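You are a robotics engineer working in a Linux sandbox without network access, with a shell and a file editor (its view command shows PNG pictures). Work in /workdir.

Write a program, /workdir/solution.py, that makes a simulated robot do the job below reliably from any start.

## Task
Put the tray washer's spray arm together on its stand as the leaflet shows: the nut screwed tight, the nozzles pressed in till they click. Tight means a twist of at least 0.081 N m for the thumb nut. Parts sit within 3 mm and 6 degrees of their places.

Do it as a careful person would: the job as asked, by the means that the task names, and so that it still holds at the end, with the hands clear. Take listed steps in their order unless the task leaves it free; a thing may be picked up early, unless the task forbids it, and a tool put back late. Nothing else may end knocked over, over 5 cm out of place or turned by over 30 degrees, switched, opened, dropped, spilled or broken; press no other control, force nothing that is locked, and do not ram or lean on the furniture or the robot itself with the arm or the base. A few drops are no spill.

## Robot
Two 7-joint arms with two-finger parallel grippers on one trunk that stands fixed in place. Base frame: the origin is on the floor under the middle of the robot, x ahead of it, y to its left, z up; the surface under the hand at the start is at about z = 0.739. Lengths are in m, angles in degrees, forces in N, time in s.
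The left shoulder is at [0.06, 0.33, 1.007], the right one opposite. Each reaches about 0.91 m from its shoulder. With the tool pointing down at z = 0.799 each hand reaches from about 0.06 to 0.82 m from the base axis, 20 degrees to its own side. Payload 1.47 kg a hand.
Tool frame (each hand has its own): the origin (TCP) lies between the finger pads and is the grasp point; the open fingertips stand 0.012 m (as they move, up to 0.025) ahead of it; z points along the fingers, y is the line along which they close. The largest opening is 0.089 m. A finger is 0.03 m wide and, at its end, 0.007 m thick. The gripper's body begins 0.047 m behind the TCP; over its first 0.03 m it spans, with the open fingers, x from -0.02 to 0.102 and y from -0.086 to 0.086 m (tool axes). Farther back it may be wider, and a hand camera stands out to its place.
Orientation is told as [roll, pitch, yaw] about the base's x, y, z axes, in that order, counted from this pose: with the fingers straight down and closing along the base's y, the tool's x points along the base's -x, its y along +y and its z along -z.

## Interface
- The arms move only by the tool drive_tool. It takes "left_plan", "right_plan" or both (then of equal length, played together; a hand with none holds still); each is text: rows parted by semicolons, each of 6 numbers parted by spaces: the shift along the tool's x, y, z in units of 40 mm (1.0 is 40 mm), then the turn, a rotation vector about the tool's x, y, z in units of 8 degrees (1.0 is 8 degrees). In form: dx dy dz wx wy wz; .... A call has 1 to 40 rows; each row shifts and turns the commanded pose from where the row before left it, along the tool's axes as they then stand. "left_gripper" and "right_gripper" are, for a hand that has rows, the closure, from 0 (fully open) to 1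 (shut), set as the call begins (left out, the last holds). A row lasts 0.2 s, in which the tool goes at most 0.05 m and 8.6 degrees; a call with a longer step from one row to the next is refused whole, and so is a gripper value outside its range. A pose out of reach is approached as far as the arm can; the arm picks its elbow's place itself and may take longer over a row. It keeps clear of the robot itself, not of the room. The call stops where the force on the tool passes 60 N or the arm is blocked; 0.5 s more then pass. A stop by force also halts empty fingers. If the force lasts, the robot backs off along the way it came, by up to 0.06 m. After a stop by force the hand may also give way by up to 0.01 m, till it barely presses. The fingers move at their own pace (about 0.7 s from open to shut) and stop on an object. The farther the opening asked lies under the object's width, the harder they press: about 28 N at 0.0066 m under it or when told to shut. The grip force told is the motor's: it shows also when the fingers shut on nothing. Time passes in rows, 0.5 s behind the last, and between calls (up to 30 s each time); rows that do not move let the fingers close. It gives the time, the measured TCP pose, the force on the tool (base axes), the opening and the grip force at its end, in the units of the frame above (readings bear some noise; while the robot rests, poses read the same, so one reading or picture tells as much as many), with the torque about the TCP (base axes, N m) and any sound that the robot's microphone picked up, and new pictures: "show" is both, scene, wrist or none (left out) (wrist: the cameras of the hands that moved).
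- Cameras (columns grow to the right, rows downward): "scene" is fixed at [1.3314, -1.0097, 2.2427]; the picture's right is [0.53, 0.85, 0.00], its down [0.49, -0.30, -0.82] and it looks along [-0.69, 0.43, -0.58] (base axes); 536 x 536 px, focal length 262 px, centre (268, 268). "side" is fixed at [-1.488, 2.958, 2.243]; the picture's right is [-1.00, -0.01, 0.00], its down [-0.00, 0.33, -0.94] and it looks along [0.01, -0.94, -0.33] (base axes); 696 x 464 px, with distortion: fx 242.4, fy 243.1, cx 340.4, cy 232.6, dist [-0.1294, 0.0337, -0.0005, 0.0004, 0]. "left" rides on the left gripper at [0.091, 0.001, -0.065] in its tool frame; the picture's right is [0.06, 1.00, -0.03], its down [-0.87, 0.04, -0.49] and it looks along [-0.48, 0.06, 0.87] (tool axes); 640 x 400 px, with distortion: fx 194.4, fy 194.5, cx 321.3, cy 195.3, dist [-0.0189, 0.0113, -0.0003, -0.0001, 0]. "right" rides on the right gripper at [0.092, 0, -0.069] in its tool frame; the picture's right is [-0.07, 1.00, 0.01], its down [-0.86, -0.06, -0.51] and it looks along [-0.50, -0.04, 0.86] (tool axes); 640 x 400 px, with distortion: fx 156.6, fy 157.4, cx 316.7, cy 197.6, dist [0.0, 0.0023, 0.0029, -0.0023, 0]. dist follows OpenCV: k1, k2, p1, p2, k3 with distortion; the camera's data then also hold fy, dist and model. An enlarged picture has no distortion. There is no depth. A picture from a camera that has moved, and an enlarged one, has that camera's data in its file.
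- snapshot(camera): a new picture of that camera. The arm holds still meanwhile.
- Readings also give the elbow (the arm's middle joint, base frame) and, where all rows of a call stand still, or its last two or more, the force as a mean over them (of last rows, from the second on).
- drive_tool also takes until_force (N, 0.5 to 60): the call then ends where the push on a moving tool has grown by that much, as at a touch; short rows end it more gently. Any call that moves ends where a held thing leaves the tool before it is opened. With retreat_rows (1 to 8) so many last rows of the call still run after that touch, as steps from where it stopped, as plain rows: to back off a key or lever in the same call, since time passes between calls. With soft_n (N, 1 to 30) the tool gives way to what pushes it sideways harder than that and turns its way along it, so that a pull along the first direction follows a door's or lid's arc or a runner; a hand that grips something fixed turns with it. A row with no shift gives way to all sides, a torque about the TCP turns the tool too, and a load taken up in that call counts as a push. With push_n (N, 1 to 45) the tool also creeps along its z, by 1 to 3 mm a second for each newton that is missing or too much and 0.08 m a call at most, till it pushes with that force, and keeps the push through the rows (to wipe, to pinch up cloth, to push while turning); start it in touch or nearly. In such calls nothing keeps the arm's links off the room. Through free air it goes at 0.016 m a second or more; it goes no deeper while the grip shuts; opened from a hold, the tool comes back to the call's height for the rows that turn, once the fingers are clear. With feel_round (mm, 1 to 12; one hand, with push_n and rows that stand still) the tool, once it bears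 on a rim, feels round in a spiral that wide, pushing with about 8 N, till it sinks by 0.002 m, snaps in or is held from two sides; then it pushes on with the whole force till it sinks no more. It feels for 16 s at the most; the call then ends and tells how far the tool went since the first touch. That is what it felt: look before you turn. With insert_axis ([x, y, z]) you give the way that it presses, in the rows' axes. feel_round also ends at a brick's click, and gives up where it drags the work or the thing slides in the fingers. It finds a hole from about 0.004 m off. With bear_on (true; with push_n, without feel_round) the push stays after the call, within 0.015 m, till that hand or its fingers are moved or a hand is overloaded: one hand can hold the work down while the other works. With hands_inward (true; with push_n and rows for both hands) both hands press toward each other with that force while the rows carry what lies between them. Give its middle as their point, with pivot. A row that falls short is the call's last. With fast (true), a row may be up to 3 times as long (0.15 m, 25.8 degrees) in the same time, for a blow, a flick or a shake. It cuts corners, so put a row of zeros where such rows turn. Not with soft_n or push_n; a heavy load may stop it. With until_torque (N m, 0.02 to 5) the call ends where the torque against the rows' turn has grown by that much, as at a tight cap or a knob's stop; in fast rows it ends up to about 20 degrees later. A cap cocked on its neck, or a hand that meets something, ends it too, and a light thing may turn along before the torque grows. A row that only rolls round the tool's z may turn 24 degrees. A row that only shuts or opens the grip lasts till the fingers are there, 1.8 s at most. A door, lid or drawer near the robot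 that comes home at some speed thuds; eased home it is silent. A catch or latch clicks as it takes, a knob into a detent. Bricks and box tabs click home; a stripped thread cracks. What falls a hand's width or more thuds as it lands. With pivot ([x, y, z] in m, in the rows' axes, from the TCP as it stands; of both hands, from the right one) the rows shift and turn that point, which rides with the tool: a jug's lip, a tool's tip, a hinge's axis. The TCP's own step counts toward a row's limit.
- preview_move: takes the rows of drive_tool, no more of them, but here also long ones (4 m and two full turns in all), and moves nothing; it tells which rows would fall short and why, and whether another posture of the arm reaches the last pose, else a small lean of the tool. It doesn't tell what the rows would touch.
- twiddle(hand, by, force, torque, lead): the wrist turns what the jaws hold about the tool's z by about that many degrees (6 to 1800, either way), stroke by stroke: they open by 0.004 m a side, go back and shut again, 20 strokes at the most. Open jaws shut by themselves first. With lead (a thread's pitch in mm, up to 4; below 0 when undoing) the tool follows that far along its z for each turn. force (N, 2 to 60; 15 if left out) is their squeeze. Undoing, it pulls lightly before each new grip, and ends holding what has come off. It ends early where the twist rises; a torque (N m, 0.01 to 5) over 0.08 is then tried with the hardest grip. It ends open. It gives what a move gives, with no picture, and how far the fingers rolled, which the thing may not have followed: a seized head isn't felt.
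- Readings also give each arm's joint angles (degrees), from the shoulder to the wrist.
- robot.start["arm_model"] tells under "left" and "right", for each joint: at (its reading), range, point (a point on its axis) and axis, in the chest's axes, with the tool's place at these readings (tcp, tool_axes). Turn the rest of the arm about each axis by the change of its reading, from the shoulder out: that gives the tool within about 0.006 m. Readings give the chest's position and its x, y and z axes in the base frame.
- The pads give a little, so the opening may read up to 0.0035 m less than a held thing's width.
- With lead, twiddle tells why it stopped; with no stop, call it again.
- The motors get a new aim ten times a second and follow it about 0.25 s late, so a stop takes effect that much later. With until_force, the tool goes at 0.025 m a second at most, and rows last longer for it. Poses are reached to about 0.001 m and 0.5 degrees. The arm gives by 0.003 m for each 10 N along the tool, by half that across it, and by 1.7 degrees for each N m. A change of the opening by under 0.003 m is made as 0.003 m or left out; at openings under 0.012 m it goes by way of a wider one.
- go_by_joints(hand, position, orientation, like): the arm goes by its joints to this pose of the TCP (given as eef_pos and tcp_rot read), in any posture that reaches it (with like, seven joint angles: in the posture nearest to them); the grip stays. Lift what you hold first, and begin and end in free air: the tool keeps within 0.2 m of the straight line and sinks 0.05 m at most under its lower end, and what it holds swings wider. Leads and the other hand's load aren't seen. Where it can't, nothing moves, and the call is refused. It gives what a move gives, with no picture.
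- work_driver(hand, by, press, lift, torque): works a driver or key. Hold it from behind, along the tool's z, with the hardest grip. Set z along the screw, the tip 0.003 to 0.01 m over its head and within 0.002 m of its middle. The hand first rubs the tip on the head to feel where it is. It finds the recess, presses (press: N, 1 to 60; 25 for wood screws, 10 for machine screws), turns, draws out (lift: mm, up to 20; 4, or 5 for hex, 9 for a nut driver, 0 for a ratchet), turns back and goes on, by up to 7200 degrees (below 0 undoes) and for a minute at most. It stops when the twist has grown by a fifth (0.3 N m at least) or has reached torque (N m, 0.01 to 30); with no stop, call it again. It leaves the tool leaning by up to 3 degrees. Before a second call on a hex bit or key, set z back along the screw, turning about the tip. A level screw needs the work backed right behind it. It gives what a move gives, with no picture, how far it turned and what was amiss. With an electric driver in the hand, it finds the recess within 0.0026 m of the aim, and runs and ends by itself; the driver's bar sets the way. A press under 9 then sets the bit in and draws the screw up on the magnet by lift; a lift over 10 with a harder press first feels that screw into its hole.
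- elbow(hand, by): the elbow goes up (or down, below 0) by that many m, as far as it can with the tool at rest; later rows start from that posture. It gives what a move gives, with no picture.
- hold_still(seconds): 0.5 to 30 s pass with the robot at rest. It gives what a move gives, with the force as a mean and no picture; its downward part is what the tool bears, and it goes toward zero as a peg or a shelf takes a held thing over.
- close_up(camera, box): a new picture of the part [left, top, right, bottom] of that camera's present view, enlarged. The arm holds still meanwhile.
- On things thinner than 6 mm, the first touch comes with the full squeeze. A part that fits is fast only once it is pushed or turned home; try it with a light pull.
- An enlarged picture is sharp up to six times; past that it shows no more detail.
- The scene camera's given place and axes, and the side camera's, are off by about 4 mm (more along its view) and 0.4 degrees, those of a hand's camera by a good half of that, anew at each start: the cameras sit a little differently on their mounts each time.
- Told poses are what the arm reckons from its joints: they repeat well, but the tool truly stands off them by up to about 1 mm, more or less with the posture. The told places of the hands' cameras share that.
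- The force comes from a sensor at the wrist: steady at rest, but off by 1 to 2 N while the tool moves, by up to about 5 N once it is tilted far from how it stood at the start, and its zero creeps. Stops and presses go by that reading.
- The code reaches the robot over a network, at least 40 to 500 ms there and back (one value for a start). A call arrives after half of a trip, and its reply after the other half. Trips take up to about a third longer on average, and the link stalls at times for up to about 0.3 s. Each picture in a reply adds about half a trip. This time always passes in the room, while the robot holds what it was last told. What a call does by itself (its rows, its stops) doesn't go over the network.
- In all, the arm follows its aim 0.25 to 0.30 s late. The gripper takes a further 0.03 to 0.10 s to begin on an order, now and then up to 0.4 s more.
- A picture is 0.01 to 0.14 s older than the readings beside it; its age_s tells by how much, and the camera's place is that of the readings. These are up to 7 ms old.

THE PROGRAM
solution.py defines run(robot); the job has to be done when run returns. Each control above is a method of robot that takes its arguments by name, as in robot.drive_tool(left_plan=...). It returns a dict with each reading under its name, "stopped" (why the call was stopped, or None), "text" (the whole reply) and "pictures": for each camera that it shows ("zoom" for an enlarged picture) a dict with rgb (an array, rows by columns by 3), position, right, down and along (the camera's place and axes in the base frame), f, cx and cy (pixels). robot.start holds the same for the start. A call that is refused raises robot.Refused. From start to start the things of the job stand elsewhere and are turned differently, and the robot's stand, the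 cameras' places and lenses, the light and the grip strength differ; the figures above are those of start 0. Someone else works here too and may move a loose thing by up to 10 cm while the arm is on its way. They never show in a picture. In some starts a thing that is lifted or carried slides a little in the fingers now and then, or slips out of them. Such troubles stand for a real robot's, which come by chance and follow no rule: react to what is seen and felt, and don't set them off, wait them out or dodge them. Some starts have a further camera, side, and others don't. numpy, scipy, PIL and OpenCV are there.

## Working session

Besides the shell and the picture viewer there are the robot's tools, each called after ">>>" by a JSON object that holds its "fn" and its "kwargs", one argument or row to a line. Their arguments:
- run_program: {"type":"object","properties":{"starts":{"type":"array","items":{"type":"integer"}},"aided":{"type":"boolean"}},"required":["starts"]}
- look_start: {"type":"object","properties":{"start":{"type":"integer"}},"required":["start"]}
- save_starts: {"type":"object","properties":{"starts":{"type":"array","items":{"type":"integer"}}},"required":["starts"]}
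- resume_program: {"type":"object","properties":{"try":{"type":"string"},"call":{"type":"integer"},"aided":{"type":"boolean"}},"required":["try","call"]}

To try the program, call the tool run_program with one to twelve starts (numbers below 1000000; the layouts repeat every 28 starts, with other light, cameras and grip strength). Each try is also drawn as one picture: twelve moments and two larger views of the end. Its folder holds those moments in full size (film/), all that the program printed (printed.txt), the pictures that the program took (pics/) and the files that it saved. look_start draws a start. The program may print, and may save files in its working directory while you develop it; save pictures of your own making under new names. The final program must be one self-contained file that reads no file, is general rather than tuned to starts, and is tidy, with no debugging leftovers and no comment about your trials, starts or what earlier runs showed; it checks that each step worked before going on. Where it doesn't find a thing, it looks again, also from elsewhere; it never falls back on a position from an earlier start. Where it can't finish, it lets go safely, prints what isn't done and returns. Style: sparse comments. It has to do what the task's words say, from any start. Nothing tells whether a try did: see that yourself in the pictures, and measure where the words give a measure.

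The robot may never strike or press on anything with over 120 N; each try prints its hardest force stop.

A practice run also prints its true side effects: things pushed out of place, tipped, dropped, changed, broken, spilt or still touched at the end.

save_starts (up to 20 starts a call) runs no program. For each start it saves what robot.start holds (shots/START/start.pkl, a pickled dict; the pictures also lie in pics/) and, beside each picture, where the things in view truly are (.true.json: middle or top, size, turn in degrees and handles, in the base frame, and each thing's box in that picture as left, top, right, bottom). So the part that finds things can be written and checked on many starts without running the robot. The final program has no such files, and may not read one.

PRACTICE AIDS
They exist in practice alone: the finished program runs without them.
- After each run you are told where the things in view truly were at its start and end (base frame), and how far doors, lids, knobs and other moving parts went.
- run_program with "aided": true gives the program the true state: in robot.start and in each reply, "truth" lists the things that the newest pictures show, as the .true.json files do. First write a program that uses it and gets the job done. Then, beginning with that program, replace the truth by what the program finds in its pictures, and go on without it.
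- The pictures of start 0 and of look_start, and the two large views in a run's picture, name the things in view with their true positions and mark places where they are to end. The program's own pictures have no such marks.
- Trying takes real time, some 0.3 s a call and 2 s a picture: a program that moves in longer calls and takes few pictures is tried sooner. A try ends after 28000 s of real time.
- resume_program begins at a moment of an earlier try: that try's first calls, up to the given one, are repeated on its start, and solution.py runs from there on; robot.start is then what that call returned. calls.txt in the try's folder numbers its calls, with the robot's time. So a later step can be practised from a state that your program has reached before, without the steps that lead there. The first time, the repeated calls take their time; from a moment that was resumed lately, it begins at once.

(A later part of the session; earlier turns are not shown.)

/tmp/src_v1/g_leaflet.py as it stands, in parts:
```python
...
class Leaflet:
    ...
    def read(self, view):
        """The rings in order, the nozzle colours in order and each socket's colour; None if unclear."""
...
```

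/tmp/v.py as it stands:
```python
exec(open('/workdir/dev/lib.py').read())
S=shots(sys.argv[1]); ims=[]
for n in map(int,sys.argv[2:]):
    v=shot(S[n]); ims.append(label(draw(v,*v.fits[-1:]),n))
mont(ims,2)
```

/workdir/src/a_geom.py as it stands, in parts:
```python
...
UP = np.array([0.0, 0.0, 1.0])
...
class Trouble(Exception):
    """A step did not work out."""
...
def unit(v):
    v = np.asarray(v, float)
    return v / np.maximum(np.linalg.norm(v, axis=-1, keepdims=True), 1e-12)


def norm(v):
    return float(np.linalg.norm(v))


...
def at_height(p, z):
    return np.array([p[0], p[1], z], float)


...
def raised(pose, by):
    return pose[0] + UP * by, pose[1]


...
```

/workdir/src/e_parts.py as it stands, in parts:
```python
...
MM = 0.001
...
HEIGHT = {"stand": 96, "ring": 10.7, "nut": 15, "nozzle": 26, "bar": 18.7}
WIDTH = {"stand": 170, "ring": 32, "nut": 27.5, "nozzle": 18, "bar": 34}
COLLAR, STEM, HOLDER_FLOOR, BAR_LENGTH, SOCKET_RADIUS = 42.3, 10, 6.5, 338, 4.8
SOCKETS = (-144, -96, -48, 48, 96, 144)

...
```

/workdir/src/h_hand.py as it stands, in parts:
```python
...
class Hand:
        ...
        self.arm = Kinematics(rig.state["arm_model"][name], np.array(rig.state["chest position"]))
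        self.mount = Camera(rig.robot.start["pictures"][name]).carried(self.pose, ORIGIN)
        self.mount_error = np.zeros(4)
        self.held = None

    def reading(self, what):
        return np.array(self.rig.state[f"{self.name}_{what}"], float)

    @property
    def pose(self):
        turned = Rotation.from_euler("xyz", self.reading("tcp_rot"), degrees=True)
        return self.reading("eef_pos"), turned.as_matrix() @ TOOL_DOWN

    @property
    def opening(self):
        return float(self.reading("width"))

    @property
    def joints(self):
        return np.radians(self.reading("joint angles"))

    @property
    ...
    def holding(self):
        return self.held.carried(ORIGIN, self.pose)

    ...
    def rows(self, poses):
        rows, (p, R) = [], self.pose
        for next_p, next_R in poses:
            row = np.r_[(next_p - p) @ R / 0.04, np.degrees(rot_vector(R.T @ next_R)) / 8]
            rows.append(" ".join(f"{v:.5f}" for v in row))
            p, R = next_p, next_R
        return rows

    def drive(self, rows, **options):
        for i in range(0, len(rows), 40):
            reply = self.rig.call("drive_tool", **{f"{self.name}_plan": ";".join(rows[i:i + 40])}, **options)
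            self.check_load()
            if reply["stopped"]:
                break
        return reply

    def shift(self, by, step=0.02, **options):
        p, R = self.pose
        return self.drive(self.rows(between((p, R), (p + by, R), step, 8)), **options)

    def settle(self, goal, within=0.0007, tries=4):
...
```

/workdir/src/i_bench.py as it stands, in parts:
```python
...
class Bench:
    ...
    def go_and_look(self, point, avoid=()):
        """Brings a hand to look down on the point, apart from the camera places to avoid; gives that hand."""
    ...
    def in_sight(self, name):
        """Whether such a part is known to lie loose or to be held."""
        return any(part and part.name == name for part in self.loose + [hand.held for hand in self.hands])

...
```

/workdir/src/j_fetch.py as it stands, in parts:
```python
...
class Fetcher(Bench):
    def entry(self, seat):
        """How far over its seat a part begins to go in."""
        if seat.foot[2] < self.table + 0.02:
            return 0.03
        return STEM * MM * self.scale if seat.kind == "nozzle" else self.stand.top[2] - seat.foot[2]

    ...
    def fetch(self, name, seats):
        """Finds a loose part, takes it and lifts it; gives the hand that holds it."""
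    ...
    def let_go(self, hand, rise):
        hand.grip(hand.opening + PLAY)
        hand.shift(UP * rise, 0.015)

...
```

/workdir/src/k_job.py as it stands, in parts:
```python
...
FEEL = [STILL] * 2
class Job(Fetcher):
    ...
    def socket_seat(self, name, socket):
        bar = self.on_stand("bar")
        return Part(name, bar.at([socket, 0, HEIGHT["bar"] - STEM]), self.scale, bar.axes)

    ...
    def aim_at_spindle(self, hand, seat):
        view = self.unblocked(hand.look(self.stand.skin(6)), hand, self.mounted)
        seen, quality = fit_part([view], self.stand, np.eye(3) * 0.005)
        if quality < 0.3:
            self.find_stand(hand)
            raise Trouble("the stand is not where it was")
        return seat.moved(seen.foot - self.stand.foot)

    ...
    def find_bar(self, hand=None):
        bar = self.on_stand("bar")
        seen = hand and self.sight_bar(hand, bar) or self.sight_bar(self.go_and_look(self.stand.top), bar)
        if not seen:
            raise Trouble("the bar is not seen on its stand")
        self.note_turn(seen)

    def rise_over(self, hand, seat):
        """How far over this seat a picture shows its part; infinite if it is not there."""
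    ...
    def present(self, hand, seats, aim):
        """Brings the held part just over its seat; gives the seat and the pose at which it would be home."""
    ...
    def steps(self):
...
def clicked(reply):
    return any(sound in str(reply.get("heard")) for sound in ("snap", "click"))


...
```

```bash
cd /workdir && cat src/j_fetch.py src/k_job.py; cat dev/trace.py
```

```text
# ---------------------------------------------------------------- picking parts up

TIP_HEIGHT = {"ring": 0.002, "nut": 0.004, "bar": 0.003, "nozzle": 0.0135}
PLAY = 0.014
HOVER = 0.055


def grasp_pose(part, yaw, lean):
    """Leaning fingers take the part near their lower corner."""
    R = tool_axes(yaw, lean)
    x = 0.01 * np.clip(lean / 25, -1, 1)
    tips = part.foot + UP * (TIP_HEIGHT[part.kind] + (0.015 - abs(x)) * np.sin(np.radians(abs(lean))))
    return tips - R @ [x, 0, tip_length(part.width)], R


def corner_pose(corner, yaw, lean):
    """The pose that has the fingertips' lower corner at this point."""
    R = tool_axes(yaw, lean)
    return corner - R @ [0.015 * np.sign(lean), 0, tip_length(0)], R


def set_pose(held, foot, yaw):
    """The pose that stands the held part upright with its foot there."""
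    up = held.axes[:, 2]
    R = tool_axes(yaw, np.degrees(np.arctan2(-up[0], -up[2])))
    return foot - R @ held.foot, R


def yaws(part):
    return bearing(part.axes[:, 0]) + (np.array([0, 180]) if part.kind == "bar" else np.arange(0, 360, 15))


class Nudge:
    """Swinging one end of a bar that lies too far out nearer, with the shut fingers hooked behind it."""

    HOOK_HEIGHT = 0.01

    def __init__(self, hand, bar, along, degrees):
        self.hand, self.bar, self.along, self.degrees = hand, bar, along, degrees
        self.far_side = np.sign(bar.axes[:, 1] @ (bar.foot - hand.arm.shoulder))
        self.length = np.radians(degrees) * (abs(along) + 150) * MM
        self.lead_in = -0.008 / self.length
        self.leans = None

    def bar_at(self, share):
        end = np.sign(self.along)
        return self.bar.moved(rotation=turn(UP, -end * self.far_side * self.degrees * share),
                              about=self.bar.at([-150 * end, 0, 0]))

    def pose(self, share, lean):
        bar = self.bar_at(share)
        point, out = bar.at([self.along, 0, 0]), bar.axes[:, 1] * self.far_side
        askew = np.radians(np.clip(wrap(bearing(point - self.hand.arm.shoulder) - bearing(out)), -50, 50))
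        overhang = (bar.height - self.HOOK_HEIGHT) * np.tan(np.radians(-lean)) * np.cos(askew)
        corner = point + UP * self.HOOK_HEIGHT + out * (bar.width / 2 + overhang + 0.008 * abs(np.sin(askew)))
        return corner_pose(corner, bearing(out) + np.degrees(askew) + 180, lean)

    def choose_leans(self, obstacles, table):
        def easiest(share):
            return cheapest([(-lean / 15, lean) for lean in range(-10, -61, -5)], lambda lean: self.hand.strain(
                [raised(self.pose(share, lean), by) for by in (0, HOVER)], obstacles, table, 0))

        costs, self.leans = zip(easiest(self.lead_in), easiest(0.5), easiest(1))
        return max(costs)

    def approach(self):
        return raised(self.pose(self.lead_in, self.leans[0]), HOVER)

    def path(self):
        return [self.pose(share, np.interp(share, [0, 0.5, 1], self.leans))
                for share in np.linspace(self.lead_in, 1, min(40, 16 + int(self.length / 0.008)))]


class Fetcher(Bench):
    def entry(self, seat):
        """How far over its seat a part begins to go in."""
        if seat.foot[2] < self.table + 0.02:
            return 0.03
        return STEM * MM * self.scale if seat.kind == "nozzle" else self.stand.top[2] - seat.foot[2]

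    def choose_setting(self, hand, held, seats):
        """The easiest (cost, (seat, pose)) among (cost, seat) for the held part."""
        first = seats[0][1]
        on_spindle = norm((first.foot - self.stand.foot)[:2]) < 0.01
        obstacles = self.obstacles(*[part for part in [self.stand] + self.mounted if on_spindle
                                     or part.kind == "bar" and first.foot[2] > part.foot[2]])
        options = []
        for cost, seat in seats:
            for yaw in yaws(seat):
                pose = set_pose(held, seat.foot, yaw)
                options.append((cost + hand.effort(pose) / 2 + self.misgiving(hand, pose), (seat, pose)))
        return cheapest(options, lambda option: hand.strain(
            [raised(option[1], self.entry(first) + 0.02), option[1]], obstacles, self.table, held.width + PLAY, held))

    def choose_grasp(self, part, seats, obstacles, settings):
        """The easiest (cost, (hand, yaw, lean)) that also lets the hand set the part on one of its seats."""
        def strain(option):
            hand, yaw, lean = option
            pose = grasp_pose(part, yaw, lean)
            cost = hand.strain([pose, raised(pose, HOVER)], obstacles, self.table, part.width + PLAY)
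            if cost < np.inf and (hand, lean) not in settings:
                settings[hand, lean] = self.choose_setting(hand, part.carried(pose, ORIGIN), seats)[0]
            return cost + settings.get((hand, lean), 0) + self.misgiving(hand, pose)

        return cheapest([(hand.effort(grasp_pose(part, yaw, lean)) / 2 + abs(lean) / 7, (hand, yaw, lean))
                         for hand in self.hands for yaw in yaws(part) for lean in (0, -10, -20, -30, -40, 12)], strain)

    def fetch(self, name, seats):
        """Finds a loose part, takes it and lifts it; gives the hand that holds it."""
        searches, settings = 0, {}
        for _ in range(16):
            for hand in self.hands:
                if hand.held:
                    return hand
            parts = [part for part in self.loose if part.name == name]
            if not parts:
                if searches == 3:
                    raise Missing(f"the {self.lying_at(name, UP)} was not found")
                self.search(searches)
                searches += 1
                continue
            (cost, choice), part = min(((self.choose_grasp(part, seats, self.obstacles(part), settings), part)
                                        for part in parts), key=lambda pair: pair[0][0])
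            nudge = part.kind == "bar" and self.plan_nudge(part, seats, cost, settings)
            if nudge:
                self.draw_in(nudge)
            elif choice:
                self.take(part, *choice)
            elif self.confirm(self.go_and_look(part.top), part):
                raise Trouble(f"no hand can take the {part}")
        raise Trouble(f"the {self.lying_at(name, UP)} could not be picked up")

    def take(self, part, hand, yaw, lean):
        hand.grip(part.width + PLAY)
        self.bring(hand, raised(grasp_pose(part, yaw, lean), HOVER))
        seen = self.confirm(hand, part)
        if seen:
            self.close_on(hand, seen, grasp_pose(seen, yaw + bearing(seen.axes[:, 0] @ part.axes), lean))

    def close_on(self, hand, part, pose):
        hand.settle(raised(pose, 0.03), 0.001)
        if hand.shift(pose[0] - hand.pose[0], 0.004, until_force=6)["stopped"]:
            hand.shift(UP * 0.002)
        if hand.pose[0][2] < pose[0][2] + 0.005:
            hand.grip(0)
        if not -0.008 < hand.opening - part.width < 0.002:
            hand.grip(part.width + PLAY)
            hand.shift(UP * HOVER)
            raise Trouble(f"the fingers missed the {part}")
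        p, R = hand.pose
        self.loose.remove(part)
        if part.foot[2] < self.table + 0.004:
            self.vacated.append(part)
        hand.hold(part.moved(R[:, 1] * ((p - part.middle) @ R[:, 1]),
                             turn(UP, wrap(tool_yaw((p, R)) - bearing(part.axes[:, 0]), 180) * part.upright)))
        hand.shift(UP * HOVER, 0.008)

    def plan_nudge(self, bar, seats, cost_now, settings):
        """A nudge that makes the bar easier to take than it is now, or None."""
        def remoteness(moved):
            return 60 * max(0.0, min(norm((moved.foot - hand.arm.shoulder)[:2]) for hand in self.hands) - 0.7)

        def strain(nudge):
            gap = min(part_gap(nudge.bar_at(t), obstacles) for t in (0.25, 0.5, 0.75, 1, 1.1))
            cost = np.inf if gap < 0.003 else nudge.choose_leans(obstacles, self.table) + 3 * ramp(gap, 0.03, 0)
            if cost == np.inf:
                return cost
            moved = nudge.bar_at(1)
            return cost + min(self.choose_grasp(moved, seats, obstacles, settings)[0], 12 + remoteness(moved))

        if cost_now < 4:
            return None
        obstacles = self.obstacles(bar)
        cost, nudge = cheapest([(degrees / 30 + 60 / abs(along), Nudge(hand, bar, along, degrees))
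                                for hand in self.hands for along in (-140, -100, -55, 55, 100, 140)
                                for degrees in (8, 15, 22, 30, 38, 46)], strain)
        return nudge if cost < cost_now + 1 else None

    def draw_in(self, nudge):
        hand = nudge.hand
        hand.grip(0)
        self.bring(hand, nudge.approach())
        nudge.bar = self.confirm(hand, nudge.bar)
        if nudge.bar:
            path = nudge.path()
            hand.settle(raised(path[0], 0.025), 0.002)
            blocked = hand.shift(path[0][0] - hand.pose[0], 0.004, until_force=6)["stopped"] \
                or hand.drive(hand.rows(path[1:]), until_force=12)["stopped"]
            hand.shift(UP * HOVER)
            self.look_round(hand, nudge.bar)
            if blocked:
                raise Trouble("the bar could not be drawn nearer")

    def let_go(self, hand, rise):
        hand.grip(hand.opening + PLAY)
        hand.shift(UP * rise, 0.015)

    def put_down(self, hand):
        """Stands the held part on the table, where a part lay before."""
        name = hand.held.name
        seats = [(0, Part(name, at_height(gone.foot, self.table), self.scale, gone.axes))
                 for gone in self.vacated if name != "bar" or gone.name == "bar"]
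        choice = self.choose_setting(hand, hand.held, seats)[1] if seats else None
        if choice is None:
            raise Trouble(f"there is no place to put the {hand.held} down")
        self.bring(hand, raised(choice[1], HOVER))
        hand.shift(-UP * (HOVER + 0.01), 0.004, until_force=4)
        self.loose.append(choice[0])
        self.let_go(hand, HOVER)


# ---------------------------------------------------------------- the job

TIGHT = 0.13
FEEL = [STILL] * 2


class Job(Fetcher):
    def on_stand(self, kind):
        return next(part for part in self.mounted if part.kind == kind)

    def spindle_seat(self, name):
        return Part(name, self.mounted[-1].top if self.mounted else self.stand.at([0, 0, COLLAR]), self.scale)

    def socket_seat(self, name, socket):
        bar = self.on_stand("bar")
        return Part(name, bar.at([socket, 0, HEIGHT["bar"] - STEM]), self.scale, bar.axes)

    def bar_seats(self):
        """The ways the bar may point, rated by the room that they leave and the reach to its outer sockets."""
        def reach(point):
            nozzle = Part("red", point, self.scale)
            return cheapest([(-lean / 10, grasp_pose(nozzle, yaw, lean))
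                             for yaw in range(0, 360, 30) for lean in (0, -10, -20, -30, -40)],
                            lambda pose: hand.strain([pose], fixed, self.table, 0.03))[0]

        waiting = [part for part in self.loose if part.kind != "bar"]
        nozzles = [part.foot for part in waiting if part.kind == "nozzle"] or [self.stand.foot]
        hand = min(self.hands, key=lambda hand: norm(np.median(nozzles, 0) - hand.arm.shoulder))
        fixed, seats = self.obstacles(self.stand, *self.mounted, *self.loose), []
        for yaw in range(0, 180, 10):
            seat = self.spindle_seat("bar").moved(rotation=turn(UP, yaw))
            gap = part_gap(seat, fixed)
            if gap > 0:
                shade = part_gap(seat, balls([at_height(part.foot, seat.middle[2]) for part in waiting], 0.0))
                seats.append((4 * ramp(gap, 0.05, 0) + 8 * ramp(shade, 0.07, 0.02)
                              + min(8, max(reach(seat.at([x, 0, STEM])) for x in SOCKETS[::5])), seat))
        if not seats:
            raise Trouble("there is no room for the bar on the stand")
        least = min(cost for cost, _ in seats)
        return [(cost - least, seat) for cost, seat in seats]

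    # ---- measuring at the stand

    def check_grip(self, hand):
        """Measures how the part sits in the fingers, where it may have slid."""
        p, R = hand.pose
        part, pads = hand.holding(), p + R[:, 2] * 0.017
        near = part.at(grid([-60, 110], [-25, 25], [20]) * [np.sign(part.axes[:, 0] @ R[:, 0]), 1, 1])
        view = hand.look(near if part.kind == "bar" else part.skin(9))
        fits = [fit_part([view], part, [R[:, 0] * reach, R[:, 1] * 0.001, R[:, 2] * reach], turns, about=pads)
                for reach, turns in ((0.003, []), (0.008, [R[:, 1] * 0.25]))]
        seen, quality = fits[fits[1][1] > fits[0][1] + 0.04]
        if quality > 0.25:
            hand.hold(seen)

    def aim_at_spindle(self, hand, seat):
        view = self.unblocked(hand.look(self.stand.skin(6)), hand, self.mounted)
        seen, quality = fit_part([view], self.stand, np.eye(3) * 0.005)
        if quality < 0.3:
            self.find_stand(hand)
            raise Trouble("the stand is not where it was")
        return seat.moved(seen.foot - self.stand.foot)

    def aim_at_socket(self, hand, seat):
        bar = self.on_stand("bar")
        along = (seat.foot - bar.foot) @ bar.axes
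        view = self.unblocked(hand.look(seat.at(grid([-62, 62], [-30, 30], [STEM]))), hand, self.mounted[2:])
        turned, _ = fit_part([view], bar, level(0.002), [UP * 0.15])
        seen, quality = fit_part([view], turned, np.eye(3) * 0.003, [UP * 0.015, turned.axes[:, 1] * 0.03],
                                 about=seat.middle)
        if quality < 0.3:
            raise Trouble("the bar is not seen on its stand")
        self.note_turn(turned)
        return Part(seat.name, seen.foot + seen.axes @ along, self.scale, turned.axes)

    def note_turn(self, bar):
        rotation = turn(UP, bearing(bar.axes[:, 0] @ self.on_stand("bar").axes))
        self.mounted = [part.moved(rotation=rotation, about=self.stand.foot) for part in self.mounted]

    def sight_bar(self, hand, bar):
        """The bar on the spindle, however it has turned; None if it is not seen there."""
        view = self.unblocked(hand.look(bar.skin(30)), hand, self.mounted[2:])
        best = (None, 0.33)
        for yaw in sorted(range(-80, 91, 10), key=abs):
            if best[1] < 0.5:
                best = max(best, fit_part([view], bar.moved(rotation=turn(UP, yaw)), np.eye(3) * 0.002, [UP * 0.1]),
                           key=lambda found: found[1])
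        return best[0]

    def find_bar(self, hand=None):
        bar = self.on_stand("bar")
        seen = hand and self.sight_bar(hand, bar) or self.sight_bar(self.go_and_look(self.stand.top), bar)
        if not seen:
            raise Trouble("the bar is not seen on its stand")
        self.note_turn(seen)

    def rise_over(self, hand, seat):
        """How far over this seat a picture shows its part; infinite if it is not there."""
        if seat.kind == "bar":
            seen = self.sight_bar(hand, seat)
            return seen.foot[2] - seat.foot[2] if seen else np.inf
        view = hand.look(seat.skin(18))
        seen, quality = fit_part([view], seat.moved(UP * 0.004), [UP * 0.008, view.pose[1][:, 1] * 0.002],
                                 above=STEM - 0.1 if seat.kind == "nozzle" else -1)
        return seen.foot[2] - seat.foot[2] if quality > 0.25 and coloured(view, seen) else np.inf

    # ---- the steps

    def present(self, hand, seats, aim):
        """Brings the held part just over its seat; gives the seat and the pose at which it would be home."""
        self.check_grip(hand)
        _, choice = self.choose_setting(hand, hand.held, seats)
        if choice is None:
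            self.put_down(hand)
            raise Trouble(f"the {seats[0][1]} has to be gripped anew")
        seat, pose = choice
        self.bring(hand, raised(pose, self.entry(seat) + 0.02))
        seen = aim(hand, seat)
        self.check_grip(hand)
        home = set_pose(hand.held, seen.foot, tool_yaw(pose))
        hand.settle(raised(home, self.entry(seat) + 0.004))
        return seat, home

    def lower(self, hand, height):
        """Lowers the held part till it rests, feeling for the spindle if that is above this height of the TCP."""
        hand.shift(UP * (height - 0.007 - hand.pose[0][2]), 0.003, until_force=7)
        for _ in range(2):
            if hand.pose[0][2] > height:
                hand.drive(FEEL, feel_round=4, push_n=9, insert_axis=hand.downward)
        return hand.pose[0][2] <= height

    def thread(self, name, again):
        seats = self.bar_seats() if name == "bar" else [(0, self.spindle_seat(name))]
        seat = seats[0][1]
        slack = self.entry(seat) - 0.0035 if seat.kind == "nut" else 0.0035
        if again and not self.in_sight(name) and self.rise_over(self.go_and_look(self.stand.top), seat) < slack:
            self.mounted.append(seat)
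            return self.find_bar() if name == "bar" else None
        hand = self.fetch(name, seats)
        seat, home = self.present(hand, seats, self.aim_at_spindle)
        if not self.lower(hand, home[0][2] + slack):
            raise Trouble(f"the {seat} does not go down the spindle")
        self.let_go(hand, self.entry(seat) + 0.035)
        if self.rise_over(hand, seat) > slack + 0.001:
            raise Trouble(f"the {seat} is not seen in its place")
        self.mounted.append(seat)

    def tighten(self, again):
        if again:
            self.find_bar()
        nut, options = self.on_stand("nut"), []
        for hand, tilt in itertools.product(self.hands, range(0, 13, 2)):
            R = tool_axes(bearing(nut.foot - hand.arm.shoulder) + 180, -tilt)
            p = nut.at([0, 0, 9]) - R[:, 2] * (tip_length(nut.width) - 0.005)
            poses = [(p + UP * 0.045, R)] + [(p, R @ turn(UP, roll)) for roll in (0, -150, -90, 90, 150)]
            options.append((tilt + hand.effort(poses[0]) / 2 + self.misgiving(hand, poses[0]), (hand, poses)))
        obstacles = self.obstacles(self.stand, *self.mounted)
        _, choice = cheapest(options, lambda o: o[0].strain(o[1], obstacles, self.table, nut.width + PLAY))
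        if choice is None:
            raise Trouble("no hand can turn the nut")
        hand, (hover, seated, *_) = choice
        hand.grip(nut.width + 0.01)
        self.bring(hand, hover)
        seen = self.aim_at_spindle(hand, nut)
        seated, rise = (seated[0] + seen.foot - nut.foot, seated[1]), self.rise_over(hand, seen)
        if rise == np.inf:
            raise Trouble("the nut is not seen on the spindle")
        hand.settle(raised(seated, 0.025), 0.001)
        hand.settle(raised(seated, max(rise, 0)), 0.001)
        for _ in range(5):
            reply = self.rig.call("twiddle", hand=hand.name, by=1800, lead=1.25, torque=TIGHT)
            tight = "torque asked for" in (reply["stopped"] or "")
            if tight:
                break
            if hand.pose[0][2] < seated[0][2] - 0.001:
                hand.shift(UP * 0.004)
        hand.shift(UP * 0.045)
        if not tight or self.rise_over(hand, self.aim_at_spindle(hand, nut)) > 0.0025:
            raise Trouble("the nut is not screwed home")
        self.find_bar(hand)

    def press_in(self, name, socket, again):
        if again:
            self.find_bar()
        hand = self.fetch(name, [(0, self.socket_seat(name, socket))])
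        self.present(hand, [(0, self.socket_seat(name, socket))], self.aim_at_socket)
        reply = hand.drive(FEEL, feel_round=4 if again else 3, push_n=45, insert_axis=hand.downward)
        if not clicked(reply):
            raise Trouble(f"the {hand.held} did not click")
        self.mounted.append(self.socket_seat(name, socket))
        hand.shift(UP * (0.001 + 0.02 * abs(socket) * MM))
        self.let_go(hand, 0.05)
        self.find_bar(hand)

    def steps(self):
        rings, order, colours = self.read_leaflet()
        for name in (rings[0], "bar", rings[1], "green"):
            yield f"putting on the {self.lying_at(name, UP)}", partial(self.thread, name)
        yield "screwing the nut tight", self.tighten
        for name in order:
            for socket, colour in sorted(zip(SOCKETS, colours), key=lambda pair: abs(pair[0])):
                if colour == name:
                    yield f"pressing in a {name} nozzle", partial(self.press_in, name, socket)
        yield "trying the nut once more", self.tighten

    def back_off(self):
        """After a trouble, lifts the working hand clear and notes the pose that did not work out."""
        hand, pose = self.last_goal
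        self.failed.append((hand, pose))
        if norm((pose[0] - hand.pose[0])[:2]) < 0.03 and hand.pose[0][2] < pose[0][2] - 0.005:
            hand.shift(UP * (pose[0][2] - hand.pose[0][2]), 0.004, until_force=15)

    def persist(self, step):
        self.failed = []
        for attempt in itertools.count():
            try:
                if attempt:
                    self.back_off()
                return step(attempt > 0)
            except Trouble as trouble:
                if attempt == 5 or isinstance(trouble, Missing):
                    raise

    def withdraw(self):
        for hand in sorted(self.hands, key=lambda hand: not hand.held):
            with suppress(Trouble):
                if hand.held:
                    self.back_off()
                    self.put_down(hand)
            with suppress(Trouble):
                if hand.held:
                    hand.shift(-UP * 0.2, 0.005, until_force=4)
                    self.let_go(hand, 0.08)
                self.park(hand)

    def assemble(self):
        to_do = [("the whole assembly", None)]
        try:
            self.explore()
            to_do = list(self.steps())
            while to_do:
                self.persist(to_do[0][1])
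                to_do.pop(0)
            print("The spray arm is assembled.")
        except Trouble as trouble:
            print(f"Stopped: {trouble}. Not done: {', '.join(what for what, _ in to_do)}.")
        self.withdraw()


def clicked(reply):
    return any(sound in str(reply.get("heard")) for sound in ("snap", "click"))


def run(robot):
    Job(robot).assemble()


# dev trace
import time as _time, traceback as _tb, pickle as _pk
_log = open('log.txt', 'w'); _depth = [0]; _J = []; _truth = {}; _n = [0]; _shots = []
_NM = {'yellow': 'yellow bearing ring', 'black': 'black bearing ring', 'green': 'thumb nut', 'red': 'red nozzle', 'blue': 'blue nozzle', 'bar': 'spray arm', 'stand': 'spindle stand'}
def _f(v, k=1000, d=1): return '[' + ' '.join('%g' % round(float(x) * k, d) for x in v) + ']'
def _show(o):
    if isinstance(o, Part):
        s = f'<{o.name} {_f(o.middle)} y{bearing(o.axes[:,0]):.1f} t{angle_between(o.axes[:,2],UP):.1f}'
        ts = _truth.get(_NM[o.name])
        if ts:
            t = min(ts, key=lambda t: norm(o.middle - t['centre']))
            if norm(o.middle - t['centre']) < .012: s += f" err{_f(o.middle - t['centre'])} tt{t.get('tilt')}"
        return s + '>'
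    if isinstance(o, Hand): return o.name
    if isinstance(o, Nudge): return f'{o.hand.name} {o.along} {o.degrees} {o.leans} -> {_show(o.bar_at(1)) if o.bar else 0}'
    if isinstance(o, tuple) and len(o) == 2 and isinstance(o[1], np.ndarray) and o[1].shape == (3, 3):
        y = tool_yaw(o); return f'({_f(o[0])} y{y:.0f} l{np.degrees(np.arctan2(o[1][:,2]@heading(y),-o[1][2,2])):.0f})'
    if isinstance(o, (list, tuple)): return '(' + ', '.join(map(_show, o[:7])) + ')' if len(o) < 3 or isinstance(o[0],(str,list,Hand)) else f'({len(o)})'
    if isinstance(o, (float, np.floating)): return '%.3g' % o
    if isinstance(o, np.ndarray): return _f(o, 1, 4) if o.size < 5 and o.ndim == 1 else '.'
    if isinstance(o, (str, int, bool, np.integer, np.bool_)) or o is None: return str(o)
    return '.'
def _w(*a): print(' ' * _depth[0] + ' '.join(map(str, a)), file=_log, flush=True)
def _wrap(owner, name, short=False):
    fn = owner[name] if isinstance(owner, dict) else getattr(owner, name, None)
    if fn is None: return
    def g(*a, **k):
        args = ' '.join(_show(x) for x in a[1:])
        if not short: _w('>', name, args)
        _depth[0] += 1; t0 = _time.process_time()
        try: r = fn(*a, **k)
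        except Exception as e:
            _depth[0] -= 1
            if not getattr(e, 'told', 0): _w('!!', name, repr(e)); e.told = 1; print('#%d'%_n[0], e)
            raise
        _depth[0] -= 1; dt = _time.process_time() - t0
        if r is not None or short: _w('=', name, _show(r), '(cpu %.0f)' % dt if dt > 3 else '')
        return r
    if isinstance(owner, dict): owner[name] = g
    else: setattr(owner, name, g)
_call = Rig.call
def _traced(self, control, **k):
    _n[0] += 1
    try: r = _call(self, control, **k)
    except Trouble as e: _w('REFUSED', e, {a: np.round(v, 3).tolist() for a, v in k.items() if isinstance(v, list)}, self.state[k.get('hand', 'left') + '_joint angles']); raise
    if r.get('pictures'):
        _truth.clear()
        for t in r.get('truth') or []: _truth.setdefault(t['name'], []).append(t)
    h = k.get('hand') or k.get('camera') or ('left' if 'left_plan' in k else 'right'); S = self.state
    opt = ' '.join(f'{a.replace(h+"_","")}={_show(v)}' for a, v in k.items() if a not in ('hand', 'camera', 'position', 'orientation', 'like', 'box') and 'plan' not in a)
    extra = ' | '.join(l.replace(' (right hand)','').replace(' (left hand)','')[:130] for l in r['text'].split('\n') if not l.startswith(('left_', 'right_', 'chest', 'time_s', 'head', 'truth', 'left joints', 'right joints')) and not r.get('pictures'))
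    if r.get('pictures'): _w(f'#{_n[0]} {control} {h[0]}')
    else: _w(f"#{_n[0]} t{S['time_s']:.0f} {control[:5]} {h[0]} {opt} p{_f(S[h+'_eef_pos'])} r{_f(S[h+'_tcp_rot'],1,0)} F{_f(S[h+'_contact_force'],1)} w{S[h+'_width']*1e3:.1f}", extra)
    return r
Rig.call = _traced
_view = Hand.view
def _keep(self, picture):
    v = _view(self, picture)
    _shots.append(dict(n=_n[0], hand=self.name, pose=v.pose, opening=v.opening, truth=dict(_truth), table=_J[0].table, scale=_J[0].scale,
                       pic={**{a: b for a, b in picture.items() if a != 'rgb'}, 'position': v.origin, 'right': v.axes[0], 'down': v.axes[1], 'along': v.axes[2]}, fits=[]))
    return v
Hand.view = _keep
_fit_part = fit_part
def fit_part(*a, **k):
    p, q = _fit_part(*a, **k); _shots[-1]['fits'].append((p.name, p.foot, p.scale, p.axes, q))
    if len(_shots[-1]['fits']) < 5: _w('fit', _show(p), 'q%.2f' % q, 's%.4f' % p.scale if k.get('growth') else '')
    return p, q
_init = Bench.__init__
def _init2(self, robot): _init(self, robot); _J.append(self)
Bench.__init__ = _init2
_skip = {'other', 'obstacles', 'unblocked', 'lying_at', 'yaws', 'bar', 'entry', 'spindle_seat', 'park', 'bring', 'best_pose', 'choose_setting', 'choose_grasp', 'assemble', 'socket_seat', 'on_stand', 'misgiving', 'in_sight', 'steps', 'persist', 'note_turn', 'let_go', 'sight', 'bar_seats'}
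for _c in (Bench, Fetcher, Job):
    for _m, _v in list(vars(_c).items()):
        if callable(_v) and not _m.startswith('_') and _m not in _skip: _wrap(_c, _m)
_run = run
def run(robot):
    try: _run(robot)
    except Exception: _w(_tb.format_exc(-3,False)[-700:]); print('EXC', _tb.format_exc().strip().split('\n')[-1])
    _w('mount', [_f(h.mount_error * [1e3, 1e3, 1e3, 1], 1, 2) for h in _J[0].hands])
    _pk.dump(_shots, open('shots.pkl', 'wb'))
```

```bash
cd /workdir && cat dev/lib.py dev/p0.py dev/v.py; ls runs | tail -30; ls dev
```

```text
import glob,pickle,re,sys,time
for _f in sorted(glob.glob('/workdir/src/*.py')): exec(compile(open(_f).read(),_f,'exec'))
from PIL import Image
np.set_printoptions(precision=4,suppress=True,linewidth=160)
def tool_of(read,h):
    return np.array(read[h+'_eef_pos']),Rotation.from_euler('xyz',read[h+'_tcp_rot'],degrees=True).as_matrix()@TOOL_DOWN,read[h+'_width']
SURV={int(re.search(r'start(\d+)',f).group(1)):f for f in sorted(glob.glob('/workdir/runs/01[34]*/survey.pkl'))}
def survey(n):
    D=pickle.load(open(SURV[n],'rb')); V={}
    for p in D['pics']:
        if p['cam'] in('scene','side'): continue
        h=p['cam'] if p['cam']!='zoom' else p['tag'][4:]
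        t=tool_of(p['read'],h); v=View(p['pic'],t[:2],t[2]); v.rgb=np.float32(p['pic']['rgb']); v.hand=h; v.read=p['read']; V[(p['tag'] if p['cam']!='zoom' else p['tag'][:4])+h[0].upper()]=v
    T={}
    for t in D['truth']: T.setdefault(t['name'],[]).append(t)
    return V,T,D
def mont(ims,cols,name='/workdir/pics/a.png',scale=1):
    ims=[Image.fromarray(np.clip(i,0,255).astype(np.uint8)) for i in ims]
    ims=[i.resize((int(i.width*scale),int(i.height*scale)),Image.LANCZOS) for i in ims]
    w=max(i.width for i in ims);h=max(i.height for i in ims)
    M=Image.new('RGB',(w*cols,h*((len(ims)+cols-1)//cols)))
    for k,i in enumerate(ims): M.paste(i,(k%cols*w,k//cols*h))
    M.save(name)
def label(im,t):
    im=np.ascontiguousarray(np.clip(im,0,255).astype(np.uint8)); cv2.putText(im,str(t),(3,16),0,0.55,(255,0,255),2); return im
import json
def load(f,shift=(0,0,0)):
    c=json.load(open(f+'.json')); c['rgb']=np.array(Image.open(f+'.png').convert('RGB'))
    v=View(c,(np.array([0,0,9.]),np.eye(3)),0.089); v.rgb=np.float32(c['rgb']); return v
def draw(v,*outs,gain=1.3,k=1):
    im=np.ascontiguousarray(np.clip(v.rgb*gain,0,255).astype(np.uint8)); im=cv2.resize(im,None,fx=k,fy=k)
    for o in outs:
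        if isinstance(o,Part): o=o.outline(v)
        for u in v.project(o[0])[np.broadcast_to(o[2],len(o[0]))]:
            if abs(u).max()<2000: cv2.circle(im,tuple(np.round(((u+.5)*k-.5)*16).astype(int)),20,(255,0,255),-1,cv2.LINE_AA,4)
    return im
CAL=sorted(glob.glob('/workdir/runs/01[56]*/calib.pkl'))
def calib(f):
    D=pickle.load(open(f,'rb')); out=[]
    for p in D['pics']:
        v=View(p['pic'],p['pose'],p['opening']); v.rgb=np.float32(p['pic']['rgb']); v.tag=p['tag']; v.hand=p['hand']; v.pic=p['pic']
        if 'truth' in p:
            t=p['truth']; v.part=Part(v.tag,at_height(t['centre'],t['foot_top_z'][0]),D['s'],turn(UP,t['yaw']))
        out.append(v)
    return out
def snap(v,o,rng=5):
    P,Tn,vis=o; px=v.project(P); al=unit(v.project(P+1e-4*Tn)-px); ac=al[:,::-1]*[1,-1]
    t=np.linspace(-rng,rng,8*rng+1); line=px[:,None]+ac[:,None]*t[None,:,None]
    g=np.linalg.norm(sum(v.sample(v.tone,line+ac[:,None]+al[:,None]*k)-v.sample(v.tone,line-ac[:,None]+al[:,None]*k) for k in(-2,0,2)),axis=2)/3
    i=g.argmax(1); ok=vis&v.shows(P)&(g.max(1)>.06)&(i>0)&(i<len(t)-1)&v.frames(P,rng+4)
    return np.where(ok)[0],line[np.arange(len(i)),i][ok],ac[ok]
def shots(run):
    d=glob.glob('/workdir/runs/'+run)[0]; out={}
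    fs=sorted(f for f in glob.glob(d+'/pics/*.png') if '/000_' not in f); S=pickle.load(open(d+'/shots.pkl','rb'))
    for s,f in zip(S,fs): s['file']=f; out[s['n']]=s
    return out
def shot(s):
    rgb=np.array(Image.open(s['file']).convert('RGB')); v=View({**s['pic'],'rgb':rgb},s['pose'],s['opening']); v.rgb=np.float32(rgb); v.s=s
    v.fits=[Part(*f[:4]) for f in s['fits']]; return v
import numpy as np
from scipy.spatial.transform import Rotation
np.set_printoptions(precision=1,suppress=True)
def run(robot):
    S=dict(robot.start); h='left'
    def P(): return np.array(S[h+'_eef_pos'])
    def mv(d,step=.003,**k):
        R=Rotation.from_euler('xyz',S[h+'_tcp_rot'],degrees=True).as_matrix()@np.diag([-1,1,-1.])
        n=int(max(1,np.ceil(np.linalg.norm(d)/step))); r=np.array(d)@R/.04/n
        o=robot.drive_tool(left_plan=';'.join(['%f %f %f 0 0 0'%tuple(r)]*n),**k); S.update(o)
        print('t%.0f'%S['time_s'],(P()-c)*1e3,S[h+'_tcp_rot'],S[h+'_contact_force'],[l[:150] for l in o['text'].split('\n') if not l.startswith(('left','right','chest','time'))]); return o
    a=np.array([np.cos(np.radians(69)),np.sin(np.radians(69)),0]); t=np.array([-a[1],a[0],0])
    c=np.array([.6009,-.0921,.8575])+a*.0022
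    mv([0,0,0],feel_round=3,push_n=45)
    mv([0,0,0])
    mv([0,0,.003])
    mv([0,0,.003])
exec(open('/workdir/dev/lib.py').read())
ims=[]
for a in sys.argv[1:]:
    if 'start' in a: S=shots(a); continue
    v=shot(S[int(a)]); ims.append(label(draw(v,*v.fits[-1:]),a))
mont(ims,2 if len(ims)<5 else 3,scale=1 if len(ims)<5 else .75)
013_start34
013_start35
013_start36
013_start38
013_start39
014_start42
014_start44
014_start45
014_start46
014_start47
014_start49
014_start50
014_start52
014_start55
015_start1
015_start34
015_start46
015_start50
016_start50
017_start1
017_start34
018_start1
018_start39
019_start39
020_start1
021_start39
022_start1
022_start34
022_start39
022_start44
calib.py
lib.py
mont.py
p0.py
plan.py
prof.py
survey.py
test_survey.py
trace.py
u.py
v.py
x0.py
```

```bash
cd /workdir && grep -n "press_in\|feel_round\|!!" runs/022_start39/log.txt | cut -c1-330 | head -40
```

```text
260:> press_in blue -48 False
295: #147 t309 drive l feel_round=3 push_n=45 insert_axis=(3) p[606.1 -92 847.1] r[-0 -1 -112] F[-0.3 1.4 2.5] w17.1 the left tool went since the first touch: [0.0057, 0.0017, -0.0091] | heard: snap | stopped in row 2: it sank and bears again, or is held from two sides; the commanded pose is now the measured one
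304:> press_in blue 48 False
340: #168 t343 drive l feel_round=3 push_n=45 insert_axis=(3) p[632.4 -4.9 846.6] r[0 -1 74] F[-0.8 0.4 3.1] w16.7 the left tool went since the first touch: [-0.0001, -0.0035, -0.0092] | heard: snap | stopped in row 2: it sank and bears again, or is held from two sides; the commanded pose is now the measured one
349:> press_in blue -96 False
385: #189 t371 drive l feel_round=3 push_n=45 insert_axis=(3) p[589.4 -138.6 845.6] r[-1 9 87] F[-1.2 1.1 4.4] w16.7 the left tool went since the first touch: [-0.001, -0.0037, -0.0104] | heard: snap | stopped in row 2: it sank and bears again, or is held from two sides; the commanded pose is now the measured one
394:> press_in blue 96 False
431: #211 t403 drive l feel_round=3 push_n=45 insert_axis=(3) p[655.1 39 843.3] r[0 -2 -109] F[-0.8 1.1 3.8] w17.1 the left tool went since the first touch: [0.0074, 0.0015, -0.0104] | heard: snap | stopped in row 2: it sank and bears again, or is held from two sides; the commanded pose is now the measured one
440:> press_in red -144 False
478: #234 t442 drive l feel_round=3 push_n=45 insert_axis=(3) p[565.9 -178.7 851.1] r[0 -12 -99] F[1.8 2.5 8.7] w17.1 the left tool went since the first touch: [0.0017, -0.0005, -0.0008]
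479:!! press_in Trouble('the red nozzle did not click')
482:> press_in red -144 True
514: #247 t466 drive l feel_round=4 push_n=45 insert_axis=(3) p[576.9 -194.9 835.9] r[5 -11 -97] F[2.6 7.4 23.1] w17.1 the left tool went since the first touch: [0.0102, -0.0165, -0.0158] | heard: snap | stopped in row 2: it sank and bears again, or is held from two sides; the commanded pose is now the measured one
536:> press_in red 144 False
564:  !! aim_at_socket Trouble('the bar is not seen on its stand')
566:> press_in red 144 True
597: #278 t515 drive l feel_round=4 push_n=45 insert_axis=(3) p[655.8 81.4 849] r[-0 1 73] F[-1.4 -3.6 9.1] w17.5 the left tool went since the first touch: [-0.0015, -0.0031, -0.0006]
598:!! press_in Trouble('the red nozzle did not click')
601:> press_in red 144 True
633: #291 t545 drive l feel_round=4 push_n=45 insert_axis=(3) p[658.2 88.9 848.9] r[0 -1 117] F[-1.4 -4 8.2] w17.1 the left tool went since the first touch: [-0.0005, -0.0025, 0.0002]
634:!! press_in Trouble('the red nozzle did not click')
637:> press_in red 144 True
667: #302 t567 drive l feel_round=4 push_n=45 insert_axis=(3) p[663.3 78.2 840.4] r[-0 -0 162] F[-0.9 0.3 4.7] w17.1 the left tool went since the first touch: [0.0048, -0.0046, -0.0094] | heard: snap | stopped in row 2: it sank and bears again, or is held from two sides; the commanded pose is now the measured one
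```

```bash
cd /workdir && python3 - <<'E'
import re
p='src/e_parts.py'; s=open(p).read()
s=s.replace('"nozzle": 18, "bar": 34}','"nozzle": 18, "bar": 34.3}').replace('SOCKETS = (-144, -96, -48, 48, 96, 144)','SOCKETS = tuple(47.7 * k for k in (-3, -2, -1, 1, 2, 3))').replace('338, 4.8','338, 4.9')
open(p,'w').write(s)
p='src/h_hand.py'; s=open(p).read()
s=s.replace('''    @property
    def downward(self):''','''    @property
    def force(self):
        return self.reading("contact_force")

    @property
    def downward(self):''')
open(p,'w').write(s)
p='src/k_job.py'; s=open(p).read()
a=s.index('    def press_in(self'); b=s.index('    def steps(self)')
s=s[:a]+'''    def press(self, hand):
        """Presses the held nozzle down in short steps, then eases off; gives whether it clicked.

        The arm bends under load and the bar spins freely, so each step steers the nozzle back.
        Beyond the stand's foot the push also leans toward the spindle, which keeps the stand from tipping.
        """
        def step(down):
            (p, _), force = hand.pose, hand.force - rest
            sideways = force @ radial - brace * max(0.0, force[2] - 14)
            goal = p - UP * down + across * ((start - p) @ across) + radial * np.clip(0.15 * sideways, -1.5, 1.5) * MM
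            return hand.drive(hand.rows([(goal, R)]) + FEEL)

        hand.drive(FEEL)
        (start, R), rest = hand.pose, hand.force
        lever = at_height(hand.holding().foot - self.stand.foot, 0)
        radial, across = unit(lever), np.cross(UP, unit(lever))
        brace = max(0.0, norm(lever) - self.stand.width / 2) / 0.1
        home = clicked(hand.shift(-UP * 0.024, 0.003, until_force=5))
        for _ in range(30):
            if home or (hand.force - rest)[2] > HARDEST_PRESS or hand.pose[0][2] < start[2] - 0.028:
                break
            home = clicked(step(0.0015))
        for _ in range(12):
            if (hand.force - rest)[2] > 3:
                step(-0.002)
        return home

    def press_in(self, name, socket, again):
        if again:
            self.find_bar()
        hand = self.fetch(name, [(0, self.socket_seat(name, socket))])
        self.present(hand, [(0, self.socket_seat(name, socket))], self.aim_at_socket)
        if not self.press(hand):
            raise Trouble(f"the {hand.held} did not click")
        self.mounted.append(self.socket_seat(name, socket))
        hand.shift(UP * (0.001 + 0.02 * abs(socket) * MM))
        self.let_go(hand, 0.05)
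        self.find_bar(hand)

'''+s[b:]
s=s.replace('TIGHT = 0.13\n','TIGHT = 0.13\nHARDEST_PRESS = 48\n')
# post-placement check against the seat as the same hand saw it
s=s.replace('''        hand.settle(raised(home, self.entry(seat) + 0.004))
        return seat, home
''','''        hand.settle(raised(home, self.entry(seat) + 0.004))
        return seat, seen, home
''').replace('gives the seat and the pose at which it would be home."""','gives the seat as noted and as seen, and the pose at home."""')
s=s.replace('''        if again and not self.in_sight(name) and self.rise_over(self.go_and_look(self.stand.top), seat) < slack:
            self.mounted.append(seat)
            return self.find_bar() if name == "bar" else None
''','''        if again and not self.in_sight(name):
            hand = self.go_and_look(self.stand.top)
            if self.rise_over(hand, self.aim_at_spindle(hand, seat)) < slack + 0.004:
                self.mounted.append(seat)
                return self.find_bar(hand) if name == "bar" else None
''').replace("seat, home = self.present(hand, seats, self.aim_at_spindle)","seat, seen, home = self.present(hand, seats, self.aim_at_spindle)").replace("if self.rise_over(hand, seat) > slack + 0.001:","if self.rise_over(hand, seen) > slack + 0.004:")
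open(p,'w').write(s)
E
./build.sh dev/trace.py
```

```text
1751 solution.py
```

>>> {"fn": "run_program", "kwargs": {
  "starts": [39,44,34],
  "aided": true
}}

```text
start 39: the program ran to its end; ended at 638 s after 424 calls; force stops 0; side effects: none; picture: runs/023_start39/film.png
truly, at the start (base frame, m): spindle stand middle [0.618, -0.047, 0.795], turned 91.0 degrees; yellow bearing ring middle [0.596, -0.472, 0.753], turned 104.0 degrees; black bearing ring middle [0.644, -0.233, 0.753], turned 50.0 degrees; spray arm middle [0.739, -0.311, 0.757], turned 92.0 degrees; red nozzle middle [0.679, 0.149, 0.767], turned -85.0 degrees; blue nozzle middle [0.728, 0.134, 0.767], turned -9.0 degrees; blue nozzle middle [0.706, 0.241, 0.767], turned 74.0 degrees; blue nozzle middle [0.692, 0.195, 0.767], turned -115.0 degrees; blue nozzle middle [0.742, 0.18, 0.767], turned -179.0 degrees; red nozzle middle [0.755, 0.226, 0.767], turned 74.0 degrees; thumb nut middle [0.556, 0.126, 0.755], turned 50.0 degrees; leaflet middle [0.408, -0.038, 0.873], turned 89.0 degrees; descaling basin middle [0.42, 0.371, 0.789], turned 68.0 degrees; nozzle holder middle [0.717, 0.187, 0.756], turned 74.0 degrees
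truly, at the end (base frame, m): spindle stand middle [0.618, -0.047, 0.795], turned 78.0 degrees; yellow bearing ring middle [0.618, -0.048, 0.794], turned 136.0 degrees; black bearing ring middle [0.618, -0.048, 0.823], turned 54.0 degrees; spray arm middle [0.618, -0.048, 0.809], turned 60.0 degrees; red nozzle middle [0.549, -0.168, 0.821], turned -86.0 degrees; blue nozzle middle [0.664, 0.032, 0.821], turned 35.0 degrees; blue nozzle middle [0.641, -0.008, 0.821], turned 134.0 degrees; blue nozzle middle [0.595, -0.088, 0.822], turned -130.0 degrees; blue nozzle middle [0.572, -0.128, 0.821], turned 136.0 degrees; red nozzle middle [0.686, 0.072, 0.821], turned 29.0 degrees; thumb nut middle [0.618, -0.047, 0.836], turned -51.0 degrees; citric acid box middle [0.345, -0.588, 0.772], turned 56.0 degrees; descaling basin middle [0.42, 0.371, 0.789], turned 68.0 degrees
The spray arm is assembled.

start 44: the program ran to its end; ended at 234 s after 148 calls; force stops 0; side effects: none; picture: runs/023_start44/film.png
truly, at the start (base frame, m): spindle stand middle [0.739, 0.03, 0.786], turned -93.0 degrees; yellow bearing ring middle [0.753, 0.309, 0.742], turned -105.0 degrees; black bearing ring middle [0.699, -0.26, 0.742], turned -118.0 degrees; spray arm middle [0.537, 0.162, 0.746], turned -111.0 degrees; red nozzle middle [0.597, -0.266, 0.757], turned -162.0 degrees; blue nozzle middle [0.598, -0.152, 0.757], turned 179.0 degrees; blue nozzle middle [0.621, -0.222, 0.757], turned -14.0 degrees; blue nozzle middle [0.645, -0.178, 0.757], turned 152.0 degrees; blue nozzle middle [0.55, -0.24, 0.757], turned 115.0 degrees; red nozzle middle [0.574, -0.196, 0.757], turned -78.0 degrees; thumb nut middle [0.77, 0.238, 0.744], turned -89.0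 degrees; nozzle holder middle [0.597, -0.209, 0.745], turned -119.0 degrees
truly, at the end (base frame, m): spindle stand middle [0.742, 0.024, 0.786], turned -94.0 degrees; yellow bearing ring middle [0.742, 0.023, 0.785], turned -45.0 degrees; black bearing ring middle [0.742, 0.023, 0.815], turned -58.0 degrees; spray arm middle [0.742, 0.023, 0.8], turned 120.0 degrees; red nozzle middle [0.597, -0.266, 0.757], turned -162.0 degrees; blue nozzle middle [0.598, -0.152, 0.757], turned 179.0 degrees; blue nozzle middle [0.621, -0.222, 0.757], turned -14.0 degrees; blue nozzle middle [0.645, -0.178, 0.757], turned 152.0 degrees; blue nozzle middle [0.55, -0.24, 0.757], turned 115.0 degrees; red nozzle middle [0.574, -0.196, 0.757], turned -78.0 degrees; thumb nut middle [0.742, 0.024, 0.834], turned 25.0 degrees
#116 the green nut is not seen in its place
#135 the nut is not screwed home
#138 the bar is not seen on its stand
#140 the bar is not seen on its stand
#143 the bar is not seen on its stand
#145 the bar is not seen on its stand
#147 the bar is not seen on its stand
Stopped: the bar is not seen on its stand. Not done: screwing the nut tight, pressing in a blue nozzle, pressing in a blue nozzle, pressing in a blue nozzle, pressing in a blue nozzle, pressing in a red nozzle, pressing in a red nozzle, trying the nut once more.

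start 34: the program ran to its end; ended at 884 s after 584 calls; force stops 0; side effects: none; picture: runs/023_start34/film.png
truly, at the start (base frame, m): spindle stand middle [0.572, -0.069, 0.792], turned 88.0 degrees; yellow bearing ring middle [0.609, -0.175, 0.748], turned -24.0 degrees; black bearing ring middle [0.501, -0.302, 0.748], turned 75.0 degrees; spray arm middle [0.874, -0.127, 0.753], turned 103.0 degrees; red nozzle middle [0.609, 0.128, 0.763], turned 88.0 degrees; blue nozzle middle [0.665, 0.177, 0.763], turned 137.0 degrees; blue nozzle middle [0.662, 0.076, 0.763], turned 37.0 degrees; blue nozzle middle [0.607, 0.078, 0.763], turned 133.0 degrees; blue nozzle middle [0.663, 0.126, 0.763], turned -50.0 degrees; red nozzle middle [0.611, 0.179, 0.763], turned -137.0 degrees; thumb nut middle [0.503, 0.205, 0.75], turned 99.0 degrees; leaflet middle [0.386, -0.068, 0.872], turned 100.0 degrees; descaling basin middle [0.369, 0.421, 0.784], turned 131.0 degrees; nozzle holder middle [0.636, 0.127, 0.751], turned 88.0 degrees
truly, at the end (base frame, m): spindle stand middle [0.571, -0.069, 0.792], turned 87.0 degrees; black bearing ring middle [0.571, -0.069, 0.822], turned 106.0 degrees; spray arm middle [0.572, -0.069, 0.807], turned 102.0 degrees; red nozzle middle [0.609, 0.128, 0.763], turned 88.0 degrees; blue nozzle middle [0.582, -0.117, 0.819], turned 149.0 degrees; blue nozzle middle [0.562, -0.022, 0.82], turned 49.0 degrees; blue nozzle middle [0.732, -0.214, 0.756], turned -11.0 degrees; blue nozzle middle [0.663, 0.126, 0.763], turned -50.0 degrees; red nozzle middle [0.611, 0.179, 0.763], turned -137.0 degrees; thumb nut middle [0.571, -0.069, 0.836], turned 145.0 degrees; descaling basin middle [0.369, 0.421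, 0.784], turned 131.0 degrees; citric acid box middle [0.314, -0.521, 0.768], turned 80.0 degrees
#315 the blue nozzle did not click
#367 the blue nozzle did not click
#421 the blue nozzle did not click
#475 the blue nozzle did not click
#525 the blue nozzle did not click
#576 the blue nozzle did not click
Stopped: the blue nozzle did not click. Not done: pressing in a blue nozzle, pressing in a blue nozzle, pressing in a red nozzle, pressing in a red nozzle, trying the nut once more.
```

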